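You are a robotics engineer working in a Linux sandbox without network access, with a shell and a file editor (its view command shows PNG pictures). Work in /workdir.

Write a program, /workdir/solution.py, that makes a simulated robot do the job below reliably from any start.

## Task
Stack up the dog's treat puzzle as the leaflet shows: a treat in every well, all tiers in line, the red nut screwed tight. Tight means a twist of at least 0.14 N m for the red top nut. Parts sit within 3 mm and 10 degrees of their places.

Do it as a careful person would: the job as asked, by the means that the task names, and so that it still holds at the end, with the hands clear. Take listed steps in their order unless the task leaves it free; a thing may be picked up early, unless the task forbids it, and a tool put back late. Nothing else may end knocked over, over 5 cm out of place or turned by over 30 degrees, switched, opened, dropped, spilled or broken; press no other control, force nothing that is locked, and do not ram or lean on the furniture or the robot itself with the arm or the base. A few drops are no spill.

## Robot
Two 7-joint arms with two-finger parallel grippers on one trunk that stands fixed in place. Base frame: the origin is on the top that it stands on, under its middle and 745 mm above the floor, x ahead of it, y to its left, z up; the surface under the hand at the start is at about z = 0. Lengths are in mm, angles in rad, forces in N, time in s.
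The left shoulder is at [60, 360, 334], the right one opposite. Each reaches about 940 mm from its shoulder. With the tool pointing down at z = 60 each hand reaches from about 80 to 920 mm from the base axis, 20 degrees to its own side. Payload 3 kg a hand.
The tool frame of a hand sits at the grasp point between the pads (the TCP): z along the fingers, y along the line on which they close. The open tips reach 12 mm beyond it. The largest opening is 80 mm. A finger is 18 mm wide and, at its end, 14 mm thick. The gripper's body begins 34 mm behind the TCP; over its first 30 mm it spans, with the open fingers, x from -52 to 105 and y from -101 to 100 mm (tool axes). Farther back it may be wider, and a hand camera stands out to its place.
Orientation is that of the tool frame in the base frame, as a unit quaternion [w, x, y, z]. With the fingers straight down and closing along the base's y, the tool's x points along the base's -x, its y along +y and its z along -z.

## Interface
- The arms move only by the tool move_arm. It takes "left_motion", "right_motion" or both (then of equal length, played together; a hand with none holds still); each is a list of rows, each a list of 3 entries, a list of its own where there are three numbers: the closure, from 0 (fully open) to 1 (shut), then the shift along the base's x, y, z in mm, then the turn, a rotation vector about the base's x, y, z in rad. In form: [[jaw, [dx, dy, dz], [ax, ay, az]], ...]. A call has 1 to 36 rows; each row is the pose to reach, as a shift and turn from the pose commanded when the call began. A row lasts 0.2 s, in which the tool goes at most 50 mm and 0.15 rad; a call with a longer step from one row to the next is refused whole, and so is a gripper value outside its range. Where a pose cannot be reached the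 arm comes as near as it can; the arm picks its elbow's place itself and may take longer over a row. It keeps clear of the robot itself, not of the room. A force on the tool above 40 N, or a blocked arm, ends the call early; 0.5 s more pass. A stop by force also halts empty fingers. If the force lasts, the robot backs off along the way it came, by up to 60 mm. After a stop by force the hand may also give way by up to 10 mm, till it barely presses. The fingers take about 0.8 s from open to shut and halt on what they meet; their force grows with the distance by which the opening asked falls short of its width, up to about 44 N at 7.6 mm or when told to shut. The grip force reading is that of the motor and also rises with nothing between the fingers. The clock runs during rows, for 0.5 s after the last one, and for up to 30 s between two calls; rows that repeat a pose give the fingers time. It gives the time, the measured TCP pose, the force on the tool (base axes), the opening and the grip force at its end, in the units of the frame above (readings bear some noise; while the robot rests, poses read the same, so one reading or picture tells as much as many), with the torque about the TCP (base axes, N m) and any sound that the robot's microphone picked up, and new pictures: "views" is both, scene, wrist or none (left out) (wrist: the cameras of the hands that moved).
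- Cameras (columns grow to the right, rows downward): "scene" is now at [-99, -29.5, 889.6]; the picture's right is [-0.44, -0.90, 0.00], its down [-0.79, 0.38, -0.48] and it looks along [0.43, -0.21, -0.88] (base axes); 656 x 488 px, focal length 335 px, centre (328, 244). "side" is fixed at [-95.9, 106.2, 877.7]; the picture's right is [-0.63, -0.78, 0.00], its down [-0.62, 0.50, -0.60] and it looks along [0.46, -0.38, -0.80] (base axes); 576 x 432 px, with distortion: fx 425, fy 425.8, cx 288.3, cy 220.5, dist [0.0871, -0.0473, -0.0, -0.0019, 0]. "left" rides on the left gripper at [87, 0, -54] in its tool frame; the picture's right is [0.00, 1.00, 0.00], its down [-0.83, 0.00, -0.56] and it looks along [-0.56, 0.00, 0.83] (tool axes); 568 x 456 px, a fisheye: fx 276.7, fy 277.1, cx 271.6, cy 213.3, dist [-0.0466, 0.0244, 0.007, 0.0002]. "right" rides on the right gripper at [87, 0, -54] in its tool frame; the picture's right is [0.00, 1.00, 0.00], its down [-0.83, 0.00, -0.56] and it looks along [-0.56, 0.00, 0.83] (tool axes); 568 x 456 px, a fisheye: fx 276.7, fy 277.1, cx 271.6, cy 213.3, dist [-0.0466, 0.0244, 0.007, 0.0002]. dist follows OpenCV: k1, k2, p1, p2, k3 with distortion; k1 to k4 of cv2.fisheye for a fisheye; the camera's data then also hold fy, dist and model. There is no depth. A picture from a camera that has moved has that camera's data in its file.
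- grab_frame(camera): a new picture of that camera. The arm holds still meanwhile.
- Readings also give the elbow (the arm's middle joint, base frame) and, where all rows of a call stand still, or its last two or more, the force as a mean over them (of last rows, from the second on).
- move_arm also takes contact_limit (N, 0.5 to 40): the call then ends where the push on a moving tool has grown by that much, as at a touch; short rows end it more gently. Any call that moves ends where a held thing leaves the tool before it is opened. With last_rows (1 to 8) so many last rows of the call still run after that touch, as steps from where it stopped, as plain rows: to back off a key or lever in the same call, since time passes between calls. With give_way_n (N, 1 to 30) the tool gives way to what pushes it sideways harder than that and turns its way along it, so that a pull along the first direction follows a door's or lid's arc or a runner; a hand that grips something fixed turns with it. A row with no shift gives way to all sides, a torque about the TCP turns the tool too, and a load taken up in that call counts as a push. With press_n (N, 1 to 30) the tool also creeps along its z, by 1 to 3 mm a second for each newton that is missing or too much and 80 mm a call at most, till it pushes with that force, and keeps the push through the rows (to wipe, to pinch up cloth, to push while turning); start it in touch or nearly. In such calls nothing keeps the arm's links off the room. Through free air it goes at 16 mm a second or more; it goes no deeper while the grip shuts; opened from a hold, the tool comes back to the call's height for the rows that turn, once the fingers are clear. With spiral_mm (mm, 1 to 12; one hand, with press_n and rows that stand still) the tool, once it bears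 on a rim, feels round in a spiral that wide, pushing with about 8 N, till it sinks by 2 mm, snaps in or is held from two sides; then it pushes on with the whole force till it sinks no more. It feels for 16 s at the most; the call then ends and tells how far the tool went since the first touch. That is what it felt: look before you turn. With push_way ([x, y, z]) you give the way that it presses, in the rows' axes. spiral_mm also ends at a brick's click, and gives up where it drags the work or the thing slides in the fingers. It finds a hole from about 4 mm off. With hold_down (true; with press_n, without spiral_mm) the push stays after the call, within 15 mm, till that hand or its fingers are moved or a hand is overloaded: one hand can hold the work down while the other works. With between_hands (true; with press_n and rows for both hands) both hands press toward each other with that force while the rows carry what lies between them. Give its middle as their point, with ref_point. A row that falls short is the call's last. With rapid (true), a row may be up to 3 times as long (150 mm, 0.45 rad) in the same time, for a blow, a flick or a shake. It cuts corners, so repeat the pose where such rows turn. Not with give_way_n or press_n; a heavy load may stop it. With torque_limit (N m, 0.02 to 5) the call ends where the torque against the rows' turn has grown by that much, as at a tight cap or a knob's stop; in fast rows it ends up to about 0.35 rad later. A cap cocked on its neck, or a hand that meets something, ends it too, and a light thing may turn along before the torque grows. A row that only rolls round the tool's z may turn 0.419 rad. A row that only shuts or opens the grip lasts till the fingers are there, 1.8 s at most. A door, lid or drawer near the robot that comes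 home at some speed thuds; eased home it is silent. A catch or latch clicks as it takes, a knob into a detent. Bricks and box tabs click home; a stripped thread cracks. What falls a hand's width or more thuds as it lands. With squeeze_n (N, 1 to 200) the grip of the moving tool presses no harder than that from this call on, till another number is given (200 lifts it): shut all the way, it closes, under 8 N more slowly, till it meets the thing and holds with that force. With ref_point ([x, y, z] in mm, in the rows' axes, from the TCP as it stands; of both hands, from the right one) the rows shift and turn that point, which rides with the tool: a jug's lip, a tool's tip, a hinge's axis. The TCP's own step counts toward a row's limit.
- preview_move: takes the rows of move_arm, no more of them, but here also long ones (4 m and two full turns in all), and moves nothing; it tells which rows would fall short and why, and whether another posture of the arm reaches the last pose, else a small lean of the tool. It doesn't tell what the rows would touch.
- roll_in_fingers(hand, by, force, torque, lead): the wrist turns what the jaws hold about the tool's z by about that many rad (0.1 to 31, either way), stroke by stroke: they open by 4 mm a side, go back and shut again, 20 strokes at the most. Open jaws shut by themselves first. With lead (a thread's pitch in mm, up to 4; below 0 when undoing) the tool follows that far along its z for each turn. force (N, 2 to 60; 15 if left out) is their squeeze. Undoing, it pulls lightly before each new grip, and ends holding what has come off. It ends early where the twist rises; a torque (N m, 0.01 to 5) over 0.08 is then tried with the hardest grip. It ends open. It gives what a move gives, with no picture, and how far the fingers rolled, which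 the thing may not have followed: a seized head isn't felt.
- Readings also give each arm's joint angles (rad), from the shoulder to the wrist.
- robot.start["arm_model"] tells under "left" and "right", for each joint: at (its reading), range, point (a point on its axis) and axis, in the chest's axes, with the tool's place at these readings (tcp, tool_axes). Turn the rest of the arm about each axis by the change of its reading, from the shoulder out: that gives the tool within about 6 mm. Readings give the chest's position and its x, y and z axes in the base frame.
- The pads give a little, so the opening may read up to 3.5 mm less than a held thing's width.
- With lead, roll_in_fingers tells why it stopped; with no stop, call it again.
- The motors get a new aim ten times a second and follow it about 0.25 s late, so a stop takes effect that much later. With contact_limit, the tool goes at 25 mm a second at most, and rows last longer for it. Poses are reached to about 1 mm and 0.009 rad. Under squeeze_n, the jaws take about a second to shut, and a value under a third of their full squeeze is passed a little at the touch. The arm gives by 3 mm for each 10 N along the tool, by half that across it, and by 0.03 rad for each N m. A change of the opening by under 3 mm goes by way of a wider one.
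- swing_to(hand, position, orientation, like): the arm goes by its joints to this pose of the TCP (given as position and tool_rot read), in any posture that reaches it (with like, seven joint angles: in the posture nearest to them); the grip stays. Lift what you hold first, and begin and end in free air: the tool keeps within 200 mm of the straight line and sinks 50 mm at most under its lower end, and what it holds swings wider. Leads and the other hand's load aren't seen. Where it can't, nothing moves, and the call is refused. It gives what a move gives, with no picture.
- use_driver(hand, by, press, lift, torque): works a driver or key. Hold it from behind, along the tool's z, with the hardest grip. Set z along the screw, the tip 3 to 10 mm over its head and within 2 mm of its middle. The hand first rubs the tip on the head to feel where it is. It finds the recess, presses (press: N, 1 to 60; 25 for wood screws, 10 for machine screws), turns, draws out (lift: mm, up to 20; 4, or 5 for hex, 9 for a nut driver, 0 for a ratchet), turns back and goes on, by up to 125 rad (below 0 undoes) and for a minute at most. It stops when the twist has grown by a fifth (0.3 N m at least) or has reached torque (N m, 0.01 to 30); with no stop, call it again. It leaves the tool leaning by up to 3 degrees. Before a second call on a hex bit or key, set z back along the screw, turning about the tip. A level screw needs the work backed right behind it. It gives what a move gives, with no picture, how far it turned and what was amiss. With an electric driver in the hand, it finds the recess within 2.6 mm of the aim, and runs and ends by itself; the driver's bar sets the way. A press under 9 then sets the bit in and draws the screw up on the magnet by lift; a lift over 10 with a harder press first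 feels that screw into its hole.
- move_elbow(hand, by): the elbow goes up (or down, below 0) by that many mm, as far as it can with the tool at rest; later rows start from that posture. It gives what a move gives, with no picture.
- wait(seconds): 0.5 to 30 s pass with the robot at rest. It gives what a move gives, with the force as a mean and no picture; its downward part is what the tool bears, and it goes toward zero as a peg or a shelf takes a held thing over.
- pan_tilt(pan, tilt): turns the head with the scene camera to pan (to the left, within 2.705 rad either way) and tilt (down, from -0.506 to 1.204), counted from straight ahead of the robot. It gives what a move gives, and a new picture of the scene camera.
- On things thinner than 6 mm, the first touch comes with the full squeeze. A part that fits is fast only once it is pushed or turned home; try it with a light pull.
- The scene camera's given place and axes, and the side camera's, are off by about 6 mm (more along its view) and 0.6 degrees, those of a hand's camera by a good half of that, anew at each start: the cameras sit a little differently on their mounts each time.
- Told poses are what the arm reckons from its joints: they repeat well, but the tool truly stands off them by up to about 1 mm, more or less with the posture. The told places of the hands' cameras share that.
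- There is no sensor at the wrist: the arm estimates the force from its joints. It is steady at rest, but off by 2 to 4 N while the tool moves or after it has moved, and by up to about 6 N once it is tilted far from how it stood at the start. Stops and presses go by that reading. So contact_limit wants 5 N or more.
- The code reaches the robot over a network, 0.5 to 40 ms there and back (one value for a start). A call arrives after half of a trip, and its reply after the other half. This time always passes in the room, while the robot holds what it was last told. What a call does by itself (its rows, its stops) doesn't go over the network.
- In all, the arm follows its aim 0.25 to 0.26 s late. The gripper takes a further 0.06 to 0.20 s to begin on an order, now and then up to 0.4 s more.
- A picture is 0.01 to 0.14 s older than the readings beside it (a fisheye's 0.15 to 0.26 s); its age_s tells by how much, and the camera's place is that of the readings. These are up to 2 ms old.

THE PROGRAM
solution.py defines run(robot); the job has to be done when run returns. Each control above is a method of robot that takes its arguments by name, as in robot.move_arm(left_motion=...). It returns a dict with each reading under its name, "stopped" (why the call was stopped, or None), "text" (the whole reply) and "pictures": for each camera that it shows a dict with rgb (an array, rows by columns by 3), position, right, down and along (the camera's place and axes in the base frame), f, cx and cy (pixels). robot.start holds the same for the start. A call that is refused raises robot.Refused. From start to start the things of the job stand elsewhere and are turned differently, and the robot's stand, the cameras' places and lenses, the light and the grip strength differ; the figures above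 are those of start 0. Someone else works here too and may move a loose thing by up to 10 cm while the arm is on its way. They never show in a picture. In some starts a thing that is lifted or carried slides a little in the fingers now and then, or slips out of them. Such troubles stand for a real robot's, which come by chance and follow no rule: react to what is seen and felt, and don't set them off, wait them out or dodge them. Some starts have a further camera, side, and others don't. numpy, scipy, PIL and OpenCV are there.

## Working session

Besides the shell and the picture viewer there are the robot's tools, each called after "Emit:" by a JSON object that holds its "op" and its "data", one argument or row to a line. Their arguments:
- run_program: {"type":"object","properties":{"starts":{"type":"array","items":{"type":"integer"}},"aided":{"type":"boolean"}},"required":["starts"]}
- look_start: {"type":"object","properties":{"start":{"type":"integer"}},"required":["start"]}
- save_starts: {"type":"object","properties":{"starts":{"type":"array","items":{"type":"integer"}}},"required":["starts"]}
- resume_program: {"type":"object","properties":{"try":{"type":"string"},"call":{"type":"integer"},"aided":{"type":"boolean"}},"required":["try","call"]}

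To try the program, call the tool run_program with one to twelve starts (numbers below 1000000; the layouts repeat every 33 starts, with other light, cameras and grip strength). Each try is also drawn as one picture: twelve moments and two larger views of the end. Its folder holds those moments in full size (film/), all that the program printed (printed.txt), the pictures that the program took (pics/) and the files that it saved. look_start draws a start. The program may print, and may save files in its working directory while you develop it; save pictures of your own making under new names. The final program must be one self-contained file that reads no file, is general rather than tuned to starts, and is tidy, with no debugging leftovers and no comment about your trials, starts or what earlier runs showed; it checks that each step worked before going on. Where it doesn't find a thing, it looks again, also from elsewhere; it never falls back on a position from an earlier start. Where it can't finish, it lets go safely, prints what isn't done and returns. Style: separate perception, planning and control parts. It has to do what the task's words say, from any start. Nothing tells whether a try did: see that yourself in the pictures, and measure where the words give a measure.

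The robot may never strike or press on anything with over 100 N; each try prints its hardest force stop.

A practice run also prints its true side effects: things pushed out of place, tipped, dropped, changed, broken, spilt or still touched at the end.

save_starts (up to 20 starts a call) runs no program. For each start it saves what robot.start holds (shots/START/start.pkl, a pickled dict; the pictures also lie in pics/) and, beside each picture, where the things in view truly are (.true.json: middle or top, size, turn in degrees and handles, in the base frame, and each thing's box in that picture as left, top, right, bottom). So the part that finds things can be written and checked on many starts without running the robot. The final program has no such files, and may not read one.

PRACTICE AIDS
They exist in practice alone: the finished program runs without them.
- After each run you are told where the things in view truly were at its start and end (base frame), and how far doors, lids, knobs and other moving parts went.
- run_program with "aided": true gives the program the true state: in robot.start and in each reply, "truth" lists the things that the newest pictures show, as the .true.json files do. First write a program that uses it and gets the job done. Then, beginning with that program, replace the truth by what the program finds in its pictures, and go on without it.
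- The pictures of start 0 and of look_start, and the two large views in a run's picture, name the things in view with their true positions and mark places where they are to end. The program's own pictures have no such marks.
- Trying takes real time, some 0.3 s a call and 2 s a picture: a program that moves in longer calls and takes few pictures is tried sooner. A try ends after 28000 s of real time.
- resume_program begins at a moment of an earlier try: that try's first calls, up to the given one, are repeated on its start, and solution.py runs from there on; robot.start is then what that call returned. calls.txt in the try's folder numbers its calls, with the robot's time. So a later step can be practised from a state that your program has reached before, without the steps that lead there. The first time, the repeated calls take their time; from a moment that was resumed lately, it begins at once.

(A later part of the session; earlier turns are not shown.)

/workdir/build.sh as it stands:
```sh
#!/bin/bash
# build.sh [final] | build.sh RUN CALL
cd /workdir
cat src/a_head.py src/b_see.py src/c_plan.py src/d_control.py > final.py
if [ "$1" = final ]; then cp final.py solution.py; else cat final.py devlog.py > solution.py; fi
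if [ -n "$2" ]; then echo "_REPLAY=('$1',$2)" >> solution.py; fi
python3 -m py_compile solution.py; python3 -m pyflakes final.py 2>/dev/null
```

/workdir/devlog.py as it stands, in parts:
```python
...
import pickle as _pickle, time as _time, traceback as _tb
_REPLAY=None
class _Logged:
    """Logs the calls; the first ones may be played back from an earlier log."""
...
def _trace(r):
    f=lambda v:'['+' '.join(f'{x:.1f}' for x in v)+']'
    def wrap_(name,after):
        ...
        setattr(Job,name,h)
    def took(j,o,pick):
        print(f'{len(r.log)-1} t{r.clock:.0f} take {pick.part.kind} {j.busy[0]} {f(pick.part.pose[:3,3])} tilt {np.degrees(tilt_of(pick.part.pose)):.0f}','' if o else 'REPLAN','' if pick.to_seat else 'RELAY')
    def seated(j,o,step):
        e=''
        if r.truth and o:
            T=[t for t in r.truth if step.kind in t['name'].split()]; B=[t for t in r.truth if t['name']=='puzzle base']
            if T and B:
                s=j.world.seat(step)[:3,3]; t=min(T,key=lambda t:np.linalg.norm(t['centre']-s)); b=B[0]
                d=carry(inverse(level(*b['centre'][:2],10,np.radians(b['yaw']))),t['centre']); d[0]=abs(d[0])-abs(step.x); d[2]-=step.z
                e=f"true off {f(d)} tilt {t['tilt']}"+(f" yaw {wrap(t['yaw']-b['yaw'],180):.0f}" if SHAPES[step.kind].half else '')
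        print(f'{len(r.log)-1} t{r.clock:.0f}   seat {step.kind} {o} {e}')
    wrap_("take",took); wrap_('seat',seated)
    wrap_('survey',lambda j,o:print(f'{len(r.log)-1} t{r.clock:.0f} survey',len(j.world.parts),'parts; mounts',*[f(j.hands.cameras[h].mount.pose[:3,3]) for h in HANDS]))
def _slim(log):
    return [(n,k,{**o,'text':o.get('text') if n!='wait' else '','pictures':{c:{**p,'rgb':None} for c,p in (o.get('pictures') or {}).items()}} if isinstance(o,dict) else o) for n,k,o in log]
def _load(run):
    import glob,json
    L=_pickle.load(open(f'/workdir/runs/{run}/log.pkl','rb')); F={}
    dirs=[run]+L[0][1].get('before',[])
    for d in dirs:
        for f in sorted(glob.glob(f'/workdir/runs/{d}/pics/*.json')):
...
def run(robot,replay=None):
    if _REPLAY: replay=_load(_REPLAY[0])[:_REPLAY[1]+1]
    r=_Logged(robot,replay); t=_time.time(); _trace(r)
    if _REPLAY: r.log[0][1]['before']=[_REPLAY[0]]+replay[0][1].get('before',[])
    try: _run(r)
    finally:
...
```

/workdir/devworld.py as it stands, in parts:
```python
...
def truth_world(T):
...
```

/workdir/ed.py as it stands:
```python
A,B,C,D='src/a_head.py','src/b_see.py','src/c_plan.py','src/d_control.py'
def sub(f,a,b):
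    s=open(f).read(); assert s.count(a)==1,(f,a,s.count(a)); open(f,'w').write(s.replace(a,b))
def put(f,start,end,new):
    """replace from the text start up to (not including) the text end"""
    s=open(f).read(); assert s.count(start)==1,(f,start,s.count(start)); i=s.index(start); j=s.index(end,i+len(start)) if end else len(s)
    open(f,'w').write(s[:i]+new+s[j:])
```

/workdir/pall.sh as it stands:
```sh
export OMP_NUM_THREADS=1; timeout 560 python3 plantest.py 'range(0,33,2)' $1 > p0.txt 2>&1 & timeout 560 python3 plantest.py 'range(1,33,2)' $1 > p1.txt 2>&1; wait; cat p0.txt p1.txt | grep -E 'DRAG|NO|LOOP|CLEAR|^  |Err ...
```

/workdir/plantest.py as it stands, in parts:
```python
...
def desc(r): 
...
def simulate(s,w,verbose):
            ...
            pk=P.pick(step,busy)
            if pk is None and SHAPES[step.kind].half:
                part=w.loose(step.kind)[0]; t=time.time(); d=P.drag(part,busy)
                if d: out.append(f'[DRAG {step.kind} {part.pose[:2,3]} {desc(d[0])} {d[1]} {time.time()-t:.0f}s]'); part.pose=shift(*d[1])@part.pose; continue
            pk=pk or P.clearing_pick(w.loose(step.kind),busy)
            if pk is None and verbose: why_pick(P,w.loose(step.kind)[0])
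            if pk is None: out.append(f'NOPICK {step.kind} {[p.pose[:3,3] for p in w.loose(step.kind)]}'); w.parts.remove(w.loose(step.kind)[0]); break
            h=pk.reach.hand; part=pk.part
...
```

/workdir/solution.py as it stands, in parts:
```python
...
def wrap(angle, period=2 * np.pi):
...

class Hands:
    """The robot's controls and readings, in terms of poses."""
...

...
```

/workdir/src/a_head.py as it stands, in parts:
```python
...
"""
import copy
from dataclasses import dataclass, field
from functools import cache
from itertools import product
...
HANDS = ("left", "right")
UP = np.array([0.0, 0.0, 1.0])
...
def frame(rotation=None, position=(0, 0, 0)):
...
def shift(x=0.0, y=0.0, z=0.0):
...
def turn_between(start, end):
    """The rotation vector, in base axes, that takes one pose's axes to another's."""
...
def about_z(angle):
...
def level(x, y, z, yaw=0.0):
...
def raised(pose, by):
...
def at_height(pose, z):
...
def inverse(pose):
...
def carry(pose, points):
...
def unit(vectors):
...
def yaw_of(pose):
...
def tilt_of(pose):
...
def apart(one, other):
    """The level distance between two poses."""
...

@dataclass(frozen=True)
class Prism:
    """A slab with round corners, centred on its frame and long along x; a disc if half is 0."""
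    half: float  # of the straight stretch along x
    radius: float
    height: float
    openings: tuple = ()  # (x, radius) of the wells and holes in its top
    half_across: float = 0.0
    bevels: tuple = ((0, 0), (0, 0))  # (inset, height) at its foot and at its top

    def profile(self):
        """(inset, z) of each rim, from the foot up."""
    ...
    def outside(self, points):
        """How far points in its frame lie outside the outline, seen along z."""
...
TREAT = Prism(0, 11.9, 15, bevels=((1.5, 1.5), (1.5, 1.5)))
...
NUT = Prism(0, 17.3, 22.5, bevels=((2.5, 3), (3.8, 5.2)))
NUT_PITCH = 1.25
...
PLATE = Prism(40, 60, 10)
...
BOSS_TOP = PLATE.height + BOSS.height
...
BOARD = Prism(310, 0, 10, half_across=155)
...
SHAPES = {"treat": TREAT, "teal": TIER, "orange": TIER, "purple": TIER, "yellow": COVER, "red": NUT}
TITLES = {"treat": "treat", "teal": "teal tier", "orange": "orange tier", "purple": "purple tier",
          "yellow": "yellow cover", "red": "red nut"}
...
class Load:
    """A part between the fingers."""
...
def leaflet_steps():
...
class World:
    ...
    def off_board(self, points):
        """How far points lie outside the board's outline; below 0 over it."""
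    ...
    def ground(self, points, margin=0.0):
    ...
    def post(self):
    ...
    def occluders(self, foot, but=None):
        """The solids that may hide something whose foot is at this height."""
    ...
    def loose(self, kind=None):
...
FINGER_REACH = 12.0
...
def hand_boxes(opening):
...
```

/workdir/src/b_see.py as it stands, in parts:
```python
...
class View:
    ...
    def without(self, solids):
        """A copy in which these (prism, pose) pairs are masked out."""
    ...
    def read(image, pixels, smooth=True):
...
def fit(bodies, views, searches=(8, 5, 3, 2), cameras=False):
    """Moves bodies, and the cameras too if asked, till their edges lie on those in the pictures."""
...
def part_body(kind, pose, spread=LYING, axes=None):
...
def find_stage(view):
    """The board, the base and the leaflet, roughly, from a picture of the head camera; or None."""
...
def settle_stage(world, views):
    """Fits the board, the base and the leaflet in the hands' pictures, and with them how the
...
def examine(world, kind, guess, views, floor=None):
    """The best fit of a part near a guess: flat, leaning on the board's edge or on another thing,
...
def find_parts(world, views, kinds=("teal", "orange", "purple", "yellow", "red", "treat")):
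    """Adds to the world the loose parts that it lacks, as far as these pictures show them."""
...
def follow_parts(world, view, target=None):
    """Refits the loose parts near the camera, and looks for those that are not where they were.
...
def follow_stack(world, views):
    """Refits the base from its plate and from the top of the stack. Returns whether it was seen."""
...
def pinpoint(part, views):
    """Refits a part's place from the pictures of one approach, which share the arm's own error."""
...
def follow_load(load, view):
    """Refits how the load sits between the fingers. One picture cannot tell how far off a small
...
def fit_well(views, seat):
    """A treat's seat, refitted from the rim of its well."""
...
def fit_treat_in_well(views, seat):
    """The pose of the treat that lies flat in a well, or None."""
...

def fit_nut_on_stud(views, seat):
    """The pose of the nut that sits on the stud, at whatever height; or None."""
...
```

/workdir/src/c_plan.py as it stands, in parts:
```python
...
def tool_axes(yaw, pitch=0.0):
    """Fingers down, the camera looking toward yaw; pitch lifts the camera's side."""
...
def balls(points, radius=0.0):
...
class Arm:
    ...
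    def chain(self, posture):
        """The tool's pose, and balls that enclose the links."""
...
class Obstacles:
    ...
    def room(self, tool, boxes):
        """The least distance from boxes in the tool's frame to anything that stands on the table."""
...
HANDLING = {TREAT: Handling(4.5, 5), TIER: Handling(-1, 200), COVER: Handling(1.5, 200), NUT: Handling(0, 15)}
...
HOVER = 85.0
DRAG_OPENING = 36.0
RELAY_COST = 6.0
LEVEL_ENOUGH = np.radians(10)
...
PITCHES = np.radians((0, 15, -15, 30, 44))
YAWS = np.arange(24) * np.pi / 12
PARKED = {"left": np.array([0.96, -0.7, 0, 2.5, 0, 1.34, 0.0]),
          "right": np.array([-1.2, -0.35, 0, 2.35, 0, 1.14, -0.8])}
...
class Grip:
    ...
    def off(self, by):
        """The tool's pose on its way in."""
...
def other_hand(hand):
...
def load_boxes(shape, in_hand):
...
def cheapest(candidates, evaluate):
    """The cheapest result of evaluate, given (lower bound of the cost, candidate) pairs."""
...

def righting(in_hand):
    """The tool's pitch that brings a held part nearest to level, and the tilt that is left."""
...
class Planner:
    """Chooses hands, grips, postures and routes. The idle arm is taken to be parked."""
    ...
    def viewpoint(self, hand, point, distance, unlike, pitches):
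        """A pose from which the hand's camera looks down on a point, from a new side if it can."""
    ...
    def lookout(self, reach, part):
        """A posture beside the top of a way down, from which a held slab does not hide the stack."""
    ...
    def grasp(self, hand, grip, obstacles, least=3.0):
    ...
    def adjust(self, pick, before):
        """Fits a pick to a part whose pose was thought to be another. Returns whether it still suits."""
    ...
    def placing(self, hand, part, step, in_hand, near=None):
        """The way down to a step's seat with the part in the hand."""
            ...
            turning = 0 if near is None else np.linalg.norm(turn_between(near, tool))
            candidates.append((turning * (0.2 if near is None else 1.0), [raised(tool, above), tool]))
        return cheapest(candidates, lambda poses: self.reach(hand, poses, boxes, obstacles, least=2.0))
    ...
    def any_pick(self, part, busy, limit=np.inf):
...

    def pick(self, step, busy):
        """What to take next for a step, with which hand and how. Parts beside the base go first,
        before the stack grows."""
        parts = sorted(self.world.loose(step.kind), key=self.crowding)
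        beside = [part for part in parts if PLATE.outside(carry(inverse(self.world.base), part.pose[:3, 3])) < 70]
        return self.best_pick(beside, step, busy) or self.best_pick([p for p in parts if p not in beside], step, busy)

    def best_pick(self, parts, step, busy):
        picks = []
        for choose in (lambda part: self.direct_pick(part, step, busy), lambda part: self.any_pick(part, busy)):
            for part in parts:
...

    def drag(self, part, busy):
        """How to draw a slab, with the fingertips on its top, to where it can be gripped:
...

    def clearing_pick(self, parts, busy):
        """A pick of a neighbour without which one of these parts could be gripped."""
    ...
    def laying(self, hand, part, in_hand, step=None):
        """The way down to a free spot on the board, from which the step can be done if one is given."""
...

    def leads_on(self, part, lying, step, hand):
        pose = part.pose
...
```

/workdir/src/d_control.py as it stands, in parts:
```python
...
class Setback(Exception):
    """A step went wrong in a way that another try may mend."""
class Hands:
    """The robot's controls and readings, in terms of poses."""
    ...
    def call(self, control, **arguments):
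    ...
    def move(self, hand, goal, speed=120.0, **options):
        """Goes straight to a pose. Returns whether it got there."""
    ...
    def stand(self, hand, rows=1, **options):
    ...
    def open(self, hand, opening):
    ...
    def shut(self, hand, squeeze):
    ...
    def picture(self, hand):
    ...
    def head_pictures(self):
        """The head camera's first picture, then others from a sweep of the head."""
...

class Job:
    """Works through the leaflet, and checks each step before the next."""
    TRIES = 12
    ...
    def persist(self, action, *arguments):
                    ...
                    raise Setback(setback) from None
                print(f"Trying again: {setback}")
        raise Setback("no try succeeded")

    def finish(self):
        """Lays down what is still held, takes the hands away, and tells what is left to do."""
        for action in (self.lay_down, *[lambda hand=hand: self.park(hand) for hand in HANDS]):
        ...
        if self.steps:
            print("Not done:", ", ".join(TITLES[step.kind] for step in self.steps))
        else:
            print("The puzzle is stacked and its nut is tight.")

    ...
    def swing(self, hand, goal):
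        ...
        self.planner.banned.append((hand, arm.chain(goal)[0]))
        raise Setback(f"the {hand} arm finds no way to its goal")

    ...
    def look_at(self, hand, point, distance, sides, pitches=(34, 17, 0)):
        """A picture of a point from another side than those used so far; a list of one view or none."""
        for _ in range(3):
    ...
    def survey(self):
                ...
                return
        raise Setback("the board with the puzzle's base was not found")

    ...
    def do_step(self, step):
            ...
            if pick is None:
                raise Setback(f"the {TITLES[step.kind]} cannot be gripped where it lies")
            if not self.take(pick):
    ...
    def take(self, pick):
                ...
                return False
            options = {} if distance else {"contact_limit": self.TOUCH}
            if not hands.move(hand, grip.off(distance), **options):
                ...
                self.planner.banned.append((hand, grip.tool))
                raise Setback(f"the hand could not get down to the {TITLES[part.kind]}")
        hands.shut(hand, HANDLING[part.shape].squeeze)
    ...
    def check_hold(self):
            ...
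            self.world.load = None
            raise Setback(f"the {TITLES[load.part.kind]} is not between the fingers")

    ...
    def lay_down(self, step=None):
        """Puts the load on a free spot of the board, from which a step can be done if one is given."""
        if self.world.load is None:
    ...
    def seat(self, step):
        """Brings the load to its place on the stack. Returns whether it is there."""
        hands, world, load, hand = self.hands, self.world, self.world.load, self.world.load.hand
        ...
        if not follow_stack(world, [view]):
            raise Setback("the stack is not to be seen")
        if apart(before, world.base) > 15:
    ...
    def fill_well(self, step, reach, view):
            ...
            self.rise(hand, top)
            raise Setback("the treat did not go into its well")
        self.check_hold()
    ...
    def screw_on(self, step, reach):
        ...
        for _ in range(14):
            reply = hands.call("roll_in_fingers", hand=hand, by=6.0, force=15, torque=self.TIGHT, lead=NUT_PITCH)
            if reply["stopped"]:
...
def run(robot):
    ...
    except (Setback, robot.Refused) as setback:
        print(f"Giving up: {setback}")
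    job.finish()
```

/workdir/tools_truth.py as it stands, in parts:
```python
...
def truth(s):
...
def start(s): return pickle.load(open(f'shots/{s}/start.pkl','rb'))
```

```bash
cd /workdir && python3 - <<'E'
from ed import *
put(B,'def fit_nut_on_stud',None,'''def fit_on_post(kind, views, seat):
    """The pose of a slab or the nut that sits on the post, at whatever height and twist; or None."""
    twists = (0, 0.25, -0.25) if SHAPES[kind].half else (0,)
    bodies = [part_body(kind, seat @ level(0, 0, z, twist), (0.5, 0.5, 6, 0.001, 0.001, 0.3))
              for z, twist in product((0, 6, 12), twists)]
    for body in bodies:
        fit([body], views, (7, 5, 3, 2))
    body = max(bodies, key=lambda body: body.quality)
    return body.pose if body.quality > 0.35 and apart(body.pose, seat) < 4 else None
''')
sub(C,"DRAG_OPENING = 36.0\n","")
sub(C,'''def righting(in_hand):''','''def touches(face, yaws, pitches, fingers):
    """(cost, grip) for the ways to set fingertips on the middle of a face. fingers gives pairs of
    the opening, and the place between or under the tips along the tool's y."""
    for yaw, pitch, (opening, aside) in product(yaws, pitches, fingers):
        axes = tool_axes(yaw, pitch)
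        lowest_edge = axes @ (-9 * np.sign(pitch), aside, FINGER_REACH)
        yield 3 * abs(pitch), Grip(face @ frame(axes, -lowest_edge), None, opening, False, plumb=True)


def righting(in_hand):''')
sub(C,'''@dataclass
class Pick:''','''@dataclass
class Stroke:
    """The fingertips come down on a part and draw it along."""
    reach: Reach
    opening: float
    way: np.ndarray
    cost: float


@dataclass
class Pick:''')
sub(C,'''            candidates.append((turning * (0.2 if near is None else 1.0), [raised(tool, above), tool]))''',
'''            post_hides = tool[:2, 0] @ unit((self.world.base - seat)[:2, 3]) > 0.8
            candidates.append((turning * (0.2 if near is None else 1.0) + post_hides, [raised(tool, above), tool]))''')
put(C,'    def pick(self, step, busy):','    def best_pick','''    def pick(self, step, busy):
        """What to take next for a step, with which hand and how. Parts on the base go first, then
        those beside it, before the stack grows."""
        rings = ([], [], [])
        for part in sorted(self.world.loose(step.kind), key=self.crowding):
            off_base = PLATE.outside(carry(inverse(self.world.base), part.pose[:3, 3]))
            rings[np.digitize(off_base, (0, 70))].append(part)
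        return next(filter(None, (self.best_pick(parts, step, busy) for parts in rings)), None)

''')
put(C,'    def drag(self, part, busy):','    def clearing_pick','''    def stroke(self, found, way, obstacles, boxes=hand_boxes):
        """The best of these (cost, hand, grip) with which the fingertips can go the given way."""
        def evaluate(candidate):
            hand, grip = candidate
            first, last = (self.reach(hand, [raised(tool, HOVER), tool], boxes(grip.opening), obstacles[hand])
                           for tool in (grip.tool, shift(*way) @ grip.tool))
            return first and last and Stroke(first, grip.opening, way, first.cost)

        return cheapest([(cost, (hand, grip)) for cost, hand, grip in found], evaluate)

    def nudge(self, well, treat, busy):
        """A stroke that brings a treat to the middle of its well, with one finger in the well and
        the other beside the stack."""
        way = (well - treat)[:3, 3] * (1, 1, 0)
        face = shift(*-way * min(1.0, 4.5 / max(np.linalg.norm(way), 0.1))) @ raised(well, TREAT.height / 2)
        found = [(cost + 0.3 * (hand != busy), hand, grip)
                 for cost, grip in touches(face, YAWS, (0.0,), [(50, 32)]) for hand in HANDS]
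        obstacles = {hand: self.obstacles(hand) for hand in HANDS}
        return self.stroke(found, way, obstacles, lambda opening: hand_boxes(opening)[1:])

    def drag(self, part, busy):
        """A stroke that draws a part to where it can be gripped, or None."""
        pose, shape = part.pose, part.shape
        obstacles = {hand: self.obstacles(hand, part) for hand in HANDS}
        if shape.half:
            found = touches(pose @ shift(z=shape.height / 2), (np.pi / 2, -np.pi / 2), PITCHES[:4], [(36, 0)])
        else:
            top = level(*pose[:2, 3], 2 * pose[2, 3] - part.foot)
            found = touches(top, YAWS, np.radians((0, -15, -30, 25, 48)), [(0, 0), (60, 37), (60, -37)])
        found = [(cost + 0.3 * (hand != busy), hand, grip) for cost, grip in found for hand in HANDS
                 if self.grasp(hand, grip, obstacles[hand])]
        for way in self.free_ways(part, obstacles[busy]) if found else ():
            part.pose = shift(*way) @ pose
            pick = self.any_pick(part, busy, limit=2.0 if tilt_of(pose) < 0.5 else 9.0)
            part.pose = pose
            stroke = pick and pick.cost < RELAY_COST + 4 + 6 * tilt_of(pose) and self.stroke(found, way, obstacles)
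            if stroke:
                return stroke
        return None

    def free_ways(self, part, obstacles):
        """Level shifts, the short ones first, by which a part neither meets a thing nor has to climb."""
        world, pose = self.world, part.pose
        rims = carry(pose, part.shape.rims())
        low = obstacles.balls[obstacles.balls[:, 2] - obstacles.balls[:, 3] < rims[:, 2].max()]
        farthest_out = max(-20.0, world.off_board(pose[:3, 3]) + 30 * (part.foot < 3))

        def gap(way):
            return (cdist(rims + way, low[:, :3]) - low[:, 3]).min()

        def under_board(way):
            return (world.ground(rims + way, 1.0) > rims[:, 2] + 3).sum()

        for far, angle in product((25, 45, 70, 100), YAWS[::2]):
            way = about_z(yaw_of(pose) + angle)[:, 0] * far
            climbs = under_board(way) > under_board(0) and not 0.05 < tilt_of(pose) < 0.8
            meets = min(gap(way * share) for share in (0.2, 0.4, 0.6, 0.8, 1.0)) < min(5.0, gap(0) - 0.5)
            if not climbs and not meets and world.off_board(pose[:3, 3] + way) <= farthest_out:
                yield way

''')
E
cat > /tmp/ctl.py <<'E'
class Job:
    """Works through the leaflet, and checks each step before the next."""
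    TRIES, MENDS = 30, 4
    TOUCH = 9.0  # N
    TIGHT = 0.22  # N m
    CENTRED, IN_LINE, DOWN = 2.2, np.radians(5), 3.5
    OVERVIEWS = {"right": ((230, -20), (110, -170), (40, 0)), "left": ((-40, -120), (-10, 20), (-230, -20))}

    def __init__(self, robot):
        self.hands, self.setbacks = Hands(robot), (Setback, robot.Refused)
        self.world = self.planner = None
        self.busy = "left"
        self.steps, self.flaws = leaflet_steps(), []
        self.placed = None  # the load that was let go at its seat and is yet to be checked
        self.lost = None  # the part that is not where it was, and is yet to be looked for
        self.mends, self.tight = 0, False

    def work(self):
        self.survey()
        while self.steps:
            self.placed, self.mends = None, 0
            self.planner.banned.clear()
            self.persist(self.advance, self.steps[0])
            self.steps.pop(0)

    def persist(self, action, *arguments):
        """Repeats an action till it tells that it is done."""
        for _ in range(self.TRIES):
            try:
                if action(*arguments):
                    return
            except self.setbacks as setback:
                print(f"Trying again: {setback}")
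        raise Setback("no try succeeded")

    def advance(self, step):
        """Makes one move toward a step. Returns whether the step is done."""
        load = self.world.load
        if self.placed:
            return self.check_treat(step) if step.kind == "treat" else self.check_on_post(step)
        if load is None:
            self.fetch(step)
        elif load.part.kind == step.kind and load.square:
            self.seat(step)
        else:
            self.lay_down(step)
        return False

    def finish(self):
        """Lays down what is still held, takes the hands away, and tells what is left to do."""
        try:
            if self.planner:
                self.persist(self.clear_away)
        except Setback:
            print("The hands could not be taken away.")
        undone = self.flaws + [f"the {TITLES[step.kind]} is not in its place" for step in self.steps]
        print("Not done: " + "; ".join(undone) if undone else "The puzzle is stacked and its nut is tight.")

    def clear_away(self):
        if self.world.load:
            self.lay_down()
        for hand in (self.busy, other_hand(self.busy)):
            self.park(hand)
        return True

    # ---- getting about ----

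    def park(self, hand):
        if np.abs(self.hands.posture(hand) - PARKED[hand]).max() > 0.25:
            self.swing(hand, PARKED[hand])

    def travel(self, hand, posture):
        self.park(other_hand(hand))
        self.busy = hand
        self.swing(hand, posture)

    def swing(self, hand, goal):
        hands, arm = self.hands, self.planner.arms[hand]
        load = self.world.load if self.world.load and self.world.load.hand == hand else None
        boxes = hand_boxes(hands.opening(hand))
        if load:
            boxes = np.vstack([boxes, load_boxes(load.part.shape, load.in_hand)])
        refused = []
        for _ in range(4):
            route = self.planner.route(hand, hands.posture(hand), goal, boxes, hands.posture(other_hand(hand)), refused)
            if route is None:
                break
            try:
                for swinging, posture in route:
                    tool = arm.chain(posture)[0]
                    arrived = hands.swing(hand, tool, posture) if swinging else hands.move(hand, tool, speed=180)
                    if load:
                        self.check_hold()
                    if not arrived:
                        break
                else:
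                    return
                break
            except hands.robot.Refused:
                refused.append((hands.posture(hand), posture))
        self.planner.banned.append((hand, arm.chain(goal)[0]))
        raise Setback(f"the {hand} arm finds no way to its goal")

    # ---- looking ----

    def look_at(self, hand, point, distance, sides, pitches=(34, 17, 0)):
        """A picture of a point from another side than those used so far; a list of one view or none."""
        for _ in range(3):
            reach = self.planner.viewpoint(hand, point, distance, sides, pitches)
            if reach is None:
                break
            try:
                self.travel(hand, reach.posture)
            except Setback:
                continue
            sides.append(yaw_of(reach.poses[0]) + np.pi)
            return [self.hands.picture(hand)]
        return []

    def survey(self):
        for head_view in self.hands.head_pictures():
            world = find_stage(head_view)
            if world is None:
                continue
            self.world, self.planner = world, Planner(self.hands.robot.start, world)
            views = []
            for hand, spots in self.OVERVIEWS.items():
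                sides = []
                for x, y in spots:
                    views += self.look_at(hand, carry(world.board, (x, y, 0)), 310, sides)
                sides = []
                for _ in range(2):
                    views += self.look_at(hand, world.base[:3, 3] + UP * BOSS_TOP, 215, sides, (0,))
            if settle_stage(world, views):
                find_parts(world, views)
                return
        raise Setback("the board with the puzzle's base was not found")

    def search(self, kind, near):
        """Looks over the table, outward from a pose, till one more part of this kind turns up."""
        world, lacking = self.world, self.world.lacking(kind)
        spots = [world.board @ shift(x, y) for x in (-300, -100, 100, 300) for y in (-170, 60)]
        spots = [at_height(near, BOARD.height)] + sorted(spots, key=lambda spot: apart(spot, near))
        sides, views = deque(maxlen=2), []
        for spot in spots * 2:
            for hand in (self.busy, other_hand(self.busy)):
                found = self.look_at(hand, spot[:3, 3], 260, sides)
                if found:
                    views += found
                    follow_parts(world, found[0])
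                    find_parts(world, views)
                    break
            if world.lacking(kind) < lacking:
                return
        raise Setback(f"a {TITLES[kind]} is nowhere to be seen")

    def sights(self, seat):
        """Ever more pictures of a place on the stack: from where the hand is, then from other sides."""
        views = [self.hands.picture(self.busy)]
        sides = [yaw_of(views[0].tool) + np.pi]
        for _ in range(2):
            yield views
            views = views + self.look_at(self.busy, seat[:3, 3], 170, sides, (0, 17))
        yield views

    def look_with_load(self):
        """Refits the load from a new picture, which is returned with the load masked out."""
        load = self.world.load
        view = self.hands.picture(load.hand)
        self.check_hold()
        follow_load(load, view)
        return view.without([(load.part.shape, view.tool @ load.in_hand)])

    # ---- picking ----

    def fetch(self, step):
        """Takes up a part for a step, or does what has to be done before that."""
        world, planner, lost, self.lost = self.world, self.planner, self.lost, None
        if lost and world.lacking(lost.kind):
            self.search(lost.kind, lost.pose)
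        if not world.loose(step.kind):
            self.search(step.kind, world.base)
        parts = world.loose(step.kind)
        pick = planner.pick(step, self.busy)
        if pick is None:
            for part in parts:
                stroke = planner.drag(part, self.busy)
                if stroke:
                    self.drag(part, stroke)
                    return
            pick = planner.clearing_pick(parts, self.busy)
        if pick is None:
            self.strike_off(parts[0])
            planner.banned.clear()
            raise Setback(f"the {TITLES[step.kind]} cannot be gripped where it lies")
        self.take(pick)

    def strike_off(self, part):
        """Forgets where a part is, so that it will be looked for."""
        if part in self.world.parts:
            self.world.parts.remove(part)
        self.placed, self.lost = None, part

    def take(self, pick):
        """Grips a part and lifts it, unless a close look calls for another plan."""
        hands, world, part, grip, hand = self.hands, self.world, pick.part, pick.grip, pick.reach.hand
        self.travel(hand, pick.reach.posture)
        hands.open(hand, grip.opening)
        views, lacking = [], world.lacking(part.kind)
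        for distance, options in ((24.0, {}), (0.0, {"contact_limit": self.TOUCH})):
            before, top, view = part.pose, pick.reach.poses[0], hands.picture(hand)
            follow_parts(world, view, part)
            views.append(view.without(world.occluders(part.foot, but=part)))
            pinpoint(part, views)
            if part not in world.parts or not self.planner.adjust(pick, before):
                hands.move(hand, top)
                self.lost = part if world.lacking(part.kind) > lacking else None
                return
            if not hands.move(hand, grip.off(distance), **options):
                hands.move(hand, top)
                self.planner.banned.append((hand, grip.tool))
                raise Setback(f"the hand could not get down to the {TITLES[part.kind]}")
        in_hand = grip.in_hand.copy()
        in_hand[[0, 2], 3] = (inverse(hands.tool(hand)) @ part.pose)[[0, 2], 3]
        self.grip(Load(hand, part, in_hand, pick.to_seat))
        hands.move(hand, pick.reach.poses[0])
        self.check_hold()

    def grip(self, load):
        self.hands.shut(load.hand, HANDLING[load.part.shape].squeeze)
        self.world.parts.remove(load.part)
        self.world.load, self.placed, load.part.seated = load, None, False

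    def check_hold(self):
        """A load that has slipped out over its seat is looked for there first."""
        hands, load = self.hands, self.world.load
        if abs(hands.opening(load.hand) + 1 - 2 * load.part.shape.radius) < 4:
            return
        load.square = False
        hands.call("wait", seconds=1.5)
        if hands.opening(load.hand) > 9:
            return
        load.part.pose, self.world.load = hands.tool(load.hand) @ load.in_hand, None
        step = self.steps[0]
        if load.part.kind == step.kind and apart(load.part.pose, self.world.seat(step)) < 25:
            self.note_placed(load, step)
        else:
            self.strike_off(load.part)
        raise Setback(f"the {TITLES[load.part.kind]} is not between the fingers")

    def stroke(self, stroke, force, look):
        """Draws the fingertips along with a light push, once a look has told how to shift the touch.
        Returns whether they felt something under them."""
        hands, hand = self.hands, stroke.reach.hand
        self.travel(hand, stroke.reach.posture)
        hands.open(hand, stroke.opening)
        touch = look(hands.picture(hand)) @ stroke.reach.poses[-1]
        hands.move(hand, raised(touch, 5))
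        hands.move(hand, raised(touch, -6), speed=8, contact_limit=5)
        felt = hands.tool(hand)[2, 3] > touch[2, 3] - 4
        if felt:
            push = {"press_n": force, "push_way": [0, 0, -1]}
            hands.stand(hand, 4, **push)
            hands.move(hand, shift(*stroke.way) @ hands.tool(hand), speed=5 + np.linalg.norm(stroke.way) / 3, **push)
        hands.move(hand, raised(hands.tool(hand), HOVER))
        return felt

    def drag(self, part, stroke):
        """Draws a part out of a place where it cannot be gripped."""
        def look(view):
            before = part.pose
            follow_parts(self.world, view, part)
            if part not in self.world.parts or apart(before, part.pose) > 10:
                raise Setback(f"the {TITLES[part.kind]} is not where it was")
            return shift(*(part.pose - before)[:3, 3])

        self.stroke(stroke, 8 if part.shape.half else 4, look)
        part.pose, part.views = shift(*stroke.way) @ part.pose, []
        follow_parts(self.world, self.hands.picture(stroke.reach.hand), part)

    # ---- laying down ----

    def let_go(self):
        load, self.world.load = self.world.load, None
        self.hands.open(load.hand, 2 * load.part.shape.radius + 10)
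        return load

    def lay_down(self, step=None):
        """Puts the load on a free spot of the board, from which a step can be done if one is given."""
        hands, load, hand, part = self.hands, self.world.load, self.world.load.hand, self.world.load.part
        self.look_with_load()
        reach = step and step.kind == part.kind and self.planner.laying(hand, part, load.in_hand, step)
        reach = reach or self.planner.laying(hand, part, load.in_hand)
        if reach is None:
            self.planner.banned.clear()
            raise Setback(f"there is no room to lay down the {TITLES[part.kind]}")
        self.travel(hand, reach.posture)
        follow_parts(self.world, self.look_with_load())
        if not self.planner.still_free(reach, load):
            return
        hands.move(hand, raised(reach.poses[-1], 12))
        hands.move(hand, reach.poses[-1], contact_limit=6)
        self.check_hold()
        held = hands.tool(hand) @ self.let_go().in_hand
        part.pose, part.views = level(*held[:2, 3], BOARD.height + part.shape.height / 2, yaw_of(held)), []
        self.world.parts.append(part)
        hands.move(hand, reach.poses[0])

    # ---- placing ----

    def way_to_seat(self, load, step, near=None):
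        reach = self.planner.placing(load.hand, load.part, step, load.in_hand, near) if load.square else None
        if reach is None:
            load.square = False
            raise Setback(f"the {TITLES[step.kind]} needs another grip")
        return reach

    def note_placed(self, load, step):
        load.part.pose, load.part.seated, load.square = self.world.seat(step), True, True
        self.world.parts.append(load.part)
        self.placed = load

    def seat(self, step):
        """Brings the load to its place on the stack."""
        hands, world, load, hand = self.hands, self.world, self.world.load, self.world.load.hand
        reach = self.way_to_seat(load, step)
        self.travel(hand, self.planner.lookout(reach, load.part) if load.part.shape.half else reach.posture)
        before, view = world.base, self.look_with_load()
        if not follow_stack(world, [view]):
            self.planner.banned.append((hand, reach.poses[0]))
            raise Setback("the stack is not to be seen")
        if apart(before, world.base) > 15:
            return
        top, tool = self.way_to_seat(load, step, near=reach.poses[0]).poses
        if load.part.shape is TREAT:
            self.fill_well(step, tool, view)
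            return
        hands.move(hand, top)
        self.check_hold()
        self.put_on_post(step, top, tool)

    def fill_well(self, step, tool, view):
        hands, world, load, hand = self.hands, self.world, self.world.load, self.world.load.hand
        hands.move(hand, raised(tool, 16))
        well = fit_well([view.without(world.post()) for view in (view, self.look_with_load())], world.seat(step))
        tool = self.way_to_seat(load, step, near=tool).poses[-1]
        tool = shift(*(well - tool @ load.in_hand)[:2, 3]) @ tool
        hands.move(hand, raised(tool, 10))
        inside = hands.move(hand, tool, contact_limit=7)
        self.check_hold()
        if inside:
            self.note_placed(self.let_go(), step)
        hands.move(hand, raised(tool, HOVER))
        if not inside:
            load.square = False
            raise Setback("the treat did not go into its well")

    def put_on_post(self, step, top, tool):
        hands, load, hand = self.hands, self.world.load, self.world.load.hand
        try:
            (self.screw_on if load.part.shape is NUT else self.slide_down)(hand, tool)
            self.note_placed(self.let_go(), step)
        finally:
            hands.move(hand, at_height(hands.tool(hand), max(top[2, 3] + 20, tool[2, 3] + 70)))

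    def slide_down(self, hand, tool):
        """Slides a tier or the cover down the post, feeling for the hole where it catches."""
        hands = self.hands
        for _ in range(4):
            hands.move(hand, at_height(hands.tool(hand), tool[2, 3] - 1.5), contact_limit=14)
            self.check_hold()
            if hands.tool(hand)[2, 3] < tool[2, 3] + 2.5:
                return
            hands.stand(hand, 3, press_n=8, spiral_mm=5)
        self.world.load.square = False
        raise Setback(f"the {TITLES[self.world.load.part.kind]} did not slide down the post")

    def screw_on(self, hand, tool):
        """Sets the nut on the stud and turns it till the twist has twice risen to its mark."""
        hands = self.hands
        hands.move(hand, at_height(hands.tool(hand), tool[2, 3] + 6), contact_limit=7)
        self.check_hold()
        stops = 0
        for _ in range(12):
            reply = hands.call("roll_in_fingers", hand=hand, by=6.0, force=15, torque=self.TIGHT, lead=NUT_PITCH)
            rose = "torque" in (reply["stopped"] or "")
            stops = stops + 1 if rose and (not stops or reply["fingers rolled"] < 1.5) else int(rose)
            self.tight = stops == 2
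            if self.tight or reply["stopped"] and not rose:
                return
            hands.move(hand, at_height(hands.tool(hand), tool[2, 3] + 1))

    # ---- checking ----

    def may_mend(self, flaw):
        """Whether a flaw is worth another try. If not, it is noted, and the job goes on."""
        self.mends += 1
        if self.mends > self.MENDS:
            self.flaws.append(flaw)
        return self.mends <= self.MENDS

    def check_treat(self, step):
        """Whether the treat lies flat in the middle of its well. If not, makes a move to mend that."""
        world, part = self.world, self.placed.part
        for views in self.sights(part.pose):
            follow_stack(world, views)
            views = [view.without(world.post()) for view in views]
            well = fit_well(views, world.seat(step))
            found = fit_treat_in_well(views, well)
            if found is not None and (apart(found, well) < 0.8 * self.CENTRED or len(views) > 1):
                break
        if found is not None and apart(found, well) < self.CENTRED:
            return True
        if found is None:
            body = examine(world, "treat", well, views, floor=well[2, 3] - TREAT.height / 2)
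            if body.quality > 0.4 and tilt_of(body.pose) > 1:
                part.pose, part.seated, self.placed = body.pose, False, None
                raise Setback("the treat stands on its side in the well")
        if not self.may_mend("a treat does not lie flat in the middle of its well"):
            return True
        stroke = self.planner.nudge(well, well if found is None else found, self.busy)
        if stroke and not self.stroke(stroke, 4, lambda view: np.eye(4)) and found is None:
            self.strike_off(part)
            raise Setback("the treat is not in its well")
        return False

    def check_on_post(self, step):
        """Whether a slab or the nut sits as it should. If not, makes a move to mend that."""
        hands, world, load, part, seat = self.hands, self.world, self.placed, self.placed.part, self.world.seat(step)
        for views in self.sights(seat):
            found = fit_on_post(part.kind, [view.without(world.post()[:part.shape.half and 2]) for view in views], seat)
            if found is not None:
                fast = abs(turn_between(seat, found)[2]) < self.IN_LINE if part.shape.half else self.tight
                if fast and found[2, 3] < seat[2, 3] + self.DOWN:
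                    part.pose = at_height(found, seat[2, 3])
                    return True
        if found is None:
            self.strike_off(part)
            raise Setback(f"the {TITLES[part.kind]} is not on the post")
        if not self.may_mend(f"the {TITLES[part.kind]} does not sit as it should"):
            return True
        reach = self.way_to_seat(load, step)
        top, tool = reach.poses
        amiss = found @ inverse(seat)
        self.travel(load.hand, reach.posture)
        hands.open(load.hand, 2 * part.shape.radius + 20)
        hands.move(load.hand, amiss @ top)
        if not hands.move(load.hand, amiss @ tool, contact_limit=self.TOUCH):
            hands.move(load.hand, amiss @ top)
            raise Setback(f"the hand could not get down to the {TITLES[part.kind]}")
        self.grip(load)
        hands.move(load.hand, at_height(tool, hands.tool(load.hand)[2, 3]))
        self.put_on_post(step, top, tool)
        return False


def run(robot):
    job = Job(robot)
    try:
        job.work()
    except job.setbacks as setback:
        print(f"Giving up: {setback}")
    job.finish()
E
python3 - <<'E'
from ed import *
put(D,'class Job:',None,open('/tmp/ctl.py').read())
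sub(A,'import copy\n','import copy\nfrom collections import deque\n')
sub(C,'''    def leads_on(self, part''','''    def still_free(self, reach, load):
        """Whether a way down to a spot on the board has stayed free, for the hand and its load."""
        boxes = np.vstack([hand_boxes(2 * load.part.shape.radius + 12), load_boxes(load.part.shape, load.in_hand)])
        return self.obstacles(reach.hand).room(reach.poses[-1], boxes) > 2

    def leads_on(self, part''')
E
./build.sh
```

```text
(no output)
```

```bash
cd /workdir && python3 - <<'E'
from ed import *
sub(D,'''class Hands:''','''class DeadEnd(Exception):
    """The job cannot be taken any further."""


class Hands:''')
sub(D,'raise Setback("no try succeeded")','raise DeadEnd("no try succeeded")')
sub(D,'''        except Setback:
            print("The hands could''','''        except DeadEnd:
            print("The hands could''')
sub(D,'''            self.lay_down()
        for hand in (self.busy''','''            self.lay_down()
            return False
        for hand in (self.busy''')
sub(D,'raise Setback("the board with','raise DeadEnd("the board with')
sub(D,'''        """Looks over the table, outward from a pose, till one more part of this kind turns up."""''','''        """Looks over the table, outward from a pose. Returns whether one more part of a kind turned up."""''')
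sub(D,'''                return
        raise Setback(f"a {TITLES[kind]} is nowhere to be seen")''','''                return True
        return False''')
sub(D,'''        if not world.loose(step.kind):
            self.search(step.kind, world.base)
''','''        if not world.loose(step.kind) and not self.search(step.kind, world.base):
            raise DeadEnd(f"no {TITLES[step.kind]} is to be seen")
''')
sub(D,'''            self.strike_off(parts[0])
            planner.banned.clear()
            raise Setback(f"the {TITLES[step.kind]} cannot be gripped where it lies")''','''            self.strike_off(parts[0])
            planner.banned.clear()
            self.mends += 1
            raise (DeadEnd if self.mends > self.MENDS else Setback)(f"the {TITLES[step.kind]} cannot be gripped")''')
sub(D,'''                self.lost = part if world.lacking(part.kind) > lacking else None
''','''                if world.lacking(part.kind) > lacking:
                    self.planner.banned.append((hand, grip.tool))
                    self.strike_off(part)
''')
sub(D,'''        views = [self.hands.picture(self.busy)]
        sides = [yaw_of(views[0].tool) + np.pi]
        for _ in range(2):
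            yield views
            views = views + self.look_at(self.busy, seat[:3, 3], 170, sides, (0, 17))
        yield views
''','''        views, sides = [], [yaw_of(self.hands.tool(self.busy)) + np.pi]
        for _ in range(3):
            new = self.look_at(self.busy, seat[:3, 3], 170, sides, (0, 17)) if views else [self.hands.picture(self.busy)]
            views += [view.without(self.world.post()) for view in new]
            yield views
''')
sub(D,'''            views = [view.without(world.post()) for view in views]
            well''','''            well''')
sub(D,'[view.without(world.post()[:part.shape.half and 2]) for view in views]','views')
sub(D,'at_height(hands.tool(hand), tool[2, 3] + 6), contact_limit=7)','at_height(hands.tool(hand), tool[2, 3]), contact_limit=7)')
sub(D,'''        if stroke and not self.stroke(stroke, 4, lambda view: np.eye(4)) and found is None:''','''        felt = stroke is None or self.stroke(stroke, 4, lambda view: fit_well([view], well) @ inverse(well))
        if not felt and found is None:''')
sub(D,'''    except job.setbacks as setback:
        print(f"Giving up: {setback}")''','''    except (DeadEnd, *job.setbacks) as trouble:
        print(f"Giving up: {trouble}")''')
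s=open('devlog.py').read()
i=s.index("    def took("); j=s.index("    wrap_('survey'")
s=s[:i]+'''    def took(j,o,pick):
        print(f'{len(r.log)-1} t{r.clock:.0f} take {pick.part.kind} {j.busy[0]} {f(pick.part.pose[:3,3])} tilt {np.degrees(tilt_of(pick.part.pose)):.0f}','' if j.world.load else 'REPLAN','' if pick.to_seat else 'RELAY')
    def seated(j,o,step):
        e=''
        if r.truth:
            T=[t for t in r.truth if step.kind in t['name'].split()]; B=[t for t in r.truth if t['name']=='puzzle base']
            if T and B:
                s=j.world.seat(step)[:3,3]; t=min(T,key=lambda t:np.linalg.norm(t['centre']-s)); b=B[0]
                d=carry(inverse(level(*b['centre'][:2],10,np.radians(b['yaw']))),t['centre']); d[0]-=step.x*np.sign(d[0]*step.x); d[2]-=step.z
                e=f"true off {f(d)} tilt {t['tilt']}"+(f" yaw {wrap(t['yaw']-b['yaw'],180):.0f}" if SHAPES[step.kind].half else '')
        print(f'{len(r.log)-1} t{r.clock:.0f}   check {step.kind} {o} {_SEEN.pop() if _SEEN else ""} {e}'); _SEEN.clear()
    wrap_("take",took); wrap_('check_treat',seated); wrap_('check_on_post',seated)
    wrap_('drag',lambda j,o,part,st:print(f'{len(r.log)-1} t{r.clock:.0f} dragged {part.kind} by {f(st.way)} now {f(part.pose[:3,3])}'))
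    G=globals(); g1,g2=G['fit_treat_in_well'],G['fit_on_post']
    def h1(views,seat):
        o=g1(views,seat); _SEEN.append(f'{len(views)}v '+('none' if o is None else f((inverse(seat)@o)[:2,3]))); return o
    def h2(kind,views,seat):
        o=g2(kind,views,seat); _SEEN.append(f'{len(views)}v '+('none' if o is None else f([*(inverse(seat)@o)[:3,3],np.degrees(turn_between(seat,o)[2])]))); return o
    G['fit_treat_in_well'],G['fit_on_post']=h1,h2
'''+s[j:]
s=s.replace('_REPLAY=None\n','_REPLAY=None; _SEEN=[]; _EXP=None\n',1).replace('t=_time.time(); _trace(r)','t=_time.time(); _trace(r)\n    if _EXP: _EXP(r)')
open('devlog.py','w').write(s)
s=open('build.sh').read().replace('python3 -m py_compile','if [ -n "$EXP" ]; then cat $EXP >> solution.py; fi\npython3 -m py_compile')
open('build.sh','w').write(s)
s=open('plantest.py').read()
s=s.replace("if pk is None and SHAPES[step.kind].half:","if pk is None:").replace("{desc(d[0])} {d[1]}","{desc(d.reach)} {d.way}").replace("shift(*d[1])","shift(*d.way)")
open('plantest.py','w').write(s)
E
./build.sh; cat t_survey.py tools_truth.py devworld.py | head -70; bash pall.sh; cat p0.txt p1.txt | cut -c1-60 | head -40
```

```text
import sys,time,numpy as np,glob,pickle
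for f in ('src/a_head.py','src/b_see.py','devworld.py','devsee.py'): exec(compile(open(f).read(),f,'exec'))
np.set_printoptions(precision=1,suppress=True,linewidth=200)
def survey(run):
    L=load(run); cams={c:Camera() for c in ('scene','left','right')}
    w=find_stage(View(L[0][2]['pictures']['scene'],cams['scene']))
    E=[e for e in pics(L) if e['cam']!='scene']; O=[e for e in E if e['pic']['position'][2]>240]; V=[mkview(e,cams) for e in O]
    ok=settle_stage(w,V); w.parts=find_parts(w,V); return L,cams,w,E,O,V,ok
if __name__=='__main__':
  runs=sorted(glob.glob('runs/01[34]_*'))
  for run in eval('runs'+sys.argv[1]):
    t=time.time(); L,cams,w,E,O,V,ok=survey(run[5:])
    from tools_truth import truth; T=truth_world(truth(int(run.split('start')[1])%33))
    e=lambda a,b:f"{(a-b)[:2,3]} {np.degrees(wrap(yaw_of(a)-yaw_of(b),np.pi)):.1f}"
    print(run[9:],len(V),ok,'board',e(w.board,T.board),'base',e(w.base,T.base),'leaf',e(w.leaflet,T.leaflet),'mounts',cams['left'].mount.pose[:3,3],cams['right'].mount.pose[:3,3],f'{time.time()-t:.0f}s')
    out=[]
    for p in T.parts:
        c=[q for q in w.parts if q.kind==p.kind and apart(q.pose,p.pose)<15]
        if not c: out.append(f'MISS-{p.kind}{p.pose[:2,3]}'); continue
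        q=c[0]; w.parts.remove(q); a,b=np.degrees([tilt_of(p.pose),min(tilt_of(q.pose),np.pi-tilt_of(q.pose))])
        out.append(f"{p.kind[:3]} {np.linalg.norm((p.pose-q.pose)[:3,3]):.1f}"+(f" t{a:.0f}>{b:.0f}" if max(a,b)>1 else ''))
    print('   ',', '.join(out),*[f'EXTRA-{q.kind}{q.pose[:2,3]}' for q in w.parts],flush=True)
import json,glob,pickle
def truth(s):
    T={}
    for f in sorted(glob.glob(f'shots/{s}/pics/*.true.json')):
        for t in json.load(open(f))['things']:
            T[(t['name'],tuple(t['centre']))]=t
    return list(T.values())
def start(s): return pickle.load(open(f'shots/{s}/start.pkl','rb'))
# builds a World from a truth list (development only)
def kind_of(t):
    n=t['name']
    for k in ('treat','teal','orange','purple','yellow','red'):
        if k in n.split(): return k
def truth_world(T):
    g=lambda n:[t for t in T if t['name']==n][0]
    b=g('white toy board'); board=level(*b['centre'][:2],10,np.radians(b['yaw']))
    b=g('puzzle base'); base=level(*b['centre'][:2],10,np.radians(b['yaw']))
    b=g('puzzle leaflet'); leaf=level(*b['centre'][:2],0,np.radians(b['yaw']))@shift(y=-96.5)
    w=World(board,base,leaf)
    for t in T:
        k=kind_of(t)
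        if not k: continue
        sh=SHAPES[k]; c=np.array(t['centre'],float); tl=np.radians(t['tilt']); yw=np.radians(t['yaw'])
        if t['tilt']<2: P=level(c[0],c[1],float(w.ground(c,2))+sh.height/2 if c[2]<45 else c[2],yw)
        else:
            best=None
            for a in np.arange(0,2*np.pi,.05):
                R=turn(tl*np.array([np.cos(a),np.sin(a),0])); R=R@about_z(yw); R=about_z(yw-yaw_of(R))@R
                Q=frame(R,c); pts=carry(Q,sh.skin(3)); e=pts[:,2]-w.ground(pts)
                sc=abs(e.min())+abs(pts[:,2].min()-t['foot_top_z'][0])*.5
                if best is None or sc<best[0]: best=(sc,Q)
            P=best[1]
        w.parts.append(Part(k,P))
    return w
2 19s NOROUTE-pick[ 322. -228.  171.][168.  96.  83.] r NOROUTE-lay[168.  96.  83.][ 454. -174.   76.] R R
10 13s [teal [ 678. -406.] r p-1 r-13 c0.9 o62 x39] [DRAG orange [ 516. -165.] r p0 r0 c0.0 [-24.  -6.   0.] 1s] R R
19 6s NOPICK orange [array([ 209., -315.,   11.])]
31 9s r R [DRAG yellow [ 575. -227.] l p0 r0 c0.0 [-23.  10.   0.] 0s]
0 9s R
2 19s NOROUTE-pick[ 322. -228.  171.][168.  96.  83.] [relay
4 12s R
6 9s [relay treat [ 578. -495.] t39 r p-10 r0 c1.7 o32 > r p
8 8s [relay purple [ 207. -325.] t0 r p30 r0 c5.6 o70 > r p3
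10 13s [teal [ 678. -406.] r p-1 r-13 c0.9 o62 x39] [DRAG or
12 6s R
14 9s [relay treat [ 208. -270.] t90 l p-10 r0 c1.0 o40 > l 
16 19s [relay treat [ 325. -388.] t90 l p0 r0 c1.3 o40 > l p
18 17s [relay treat [ 397. -466.] t90 r p42 r0 c0.4 o40 > r 
20 10s R R
22 12s [orange [ 96. -86.] l p-10 r-12 c3.4 o70 x-50] [relay
24 14s R
26 20s [relay treat [  77. -146.] t90 l p-10 r0 c1.3 o40 > l
28 6s R
30 5s 
32 8s R [relay treat [ 403. -472.] t90 r p42 r0 c0.3 o40 > r
1 10s R
3 9s R R
5 23s R R [relay treat [ 383. -449.] t90 r p-10 r0 c1.6 o40 
7 19s R
9 8s [treat [ 244. -306.] l p0 r0 c3.3 o48 x0] [relay treat 
11 9s [relay treat [ 120. -252.] t0 l p-25 r0 c1.8 o40 > l p
13 11s [relay orange [ 233. -332.] t7 l p-13 r4 c1.7 o70 > l
15 25s R [relay treat [  99. -168.] t90 l p-18 r0 c1.0 o40 >
17 9s R
19 6s NOPICK orange [array([ 209., -315.,   11.])]
21 10s R
23 8s 
25 15s R R
27 7s 
29 29s [relay treat [ 235. -445.] t90 r p42 r0 c1.8 o40 > r 
31 9s [relay treat [ 323. -384.] t90 l p15 r0 c1.9 o40 > l p
```

```bash
cd /workdir && grep -n -i -B1 -A1 'orange\|again' runs/020_start19/printed.txt | head -30; cat > z.py <<'E'
import sys
sys.argv=['x']
exec(open('plantest.py').read().split("if __name__")[0])
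w=truth_world(truth(19)); P=Planner(start(19),w)
for k in range(4): 
    t=w.loose('treat')[0]
st=leaflet_steps()
for s in st[:5]:
    pk=P.pick(s,'left'); pk.part.pose=w.seat(s); pk.part.seated=True
part=w.loose('orange')[0]
obs={h:P.obstacles(h,part) for h in HANDS}
found=[(c,h,g) for c,g in touches(part.pose@shift(z=11),(np.pi/2,-np.pi/2),PITCHES[:4],[(36,0)]) for h in HANDS if P.grasp(h,g,obs[h])]
print(len(found),[(c,h) for c,h,g in found], np.degrees(yaw_of(part.pose)), w.off_board(part.pose[:3,3]))
pose=part.pose
for way in P.free_ways(part,obs['left']):
    part.pose=shift(*way)@pose; pk=P.any_pick(part,'left',limit=2.0); part.pose=pose
    print(way,pk and pk.cost, bool(P.stroke(found,way,obs)))
print(P.any_pick(part,'left'))
print([(p.kind,p.pose[:2,3]) for p in w.loose()])
E
OMP_NUM_THREADS=1 python3 z.py
```

```text
11-157 t216   seat treat True true off [-1.4 -2.1 0.5] tilt 0
12:Trying again: the left arm finds no way to its goal
13:Trying again: the left arm finds no way to its goal
14:192 t286 take orange r [242.5 -377.3 12.3] tilt 0  RELAY
15:219 t318 take orange l [220.9 -146.7 21.9] tilt 0  
16:229 t333   seat orange True true off [0.7 -0.7 0.0] tilt 0 yaw 0
17-243 t352 take treat l [137.5 -86.2 17.4] tilt 0  
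1 [(np.float64(1.5707963267948966), 'left')] 149.0 45.11121907579292
None
[('orange', array([ 209., -315.])), ('purple', array([305.,  38.])), ('yellow', array([ 552., -304.])), ('treat', array([443., -76.])), ('treat', array([ 586., -501.])), ('treat', array([ 409., -501.])), ('treat', array([139., -86.])), ('red', array([ 527., -210.]))]
```

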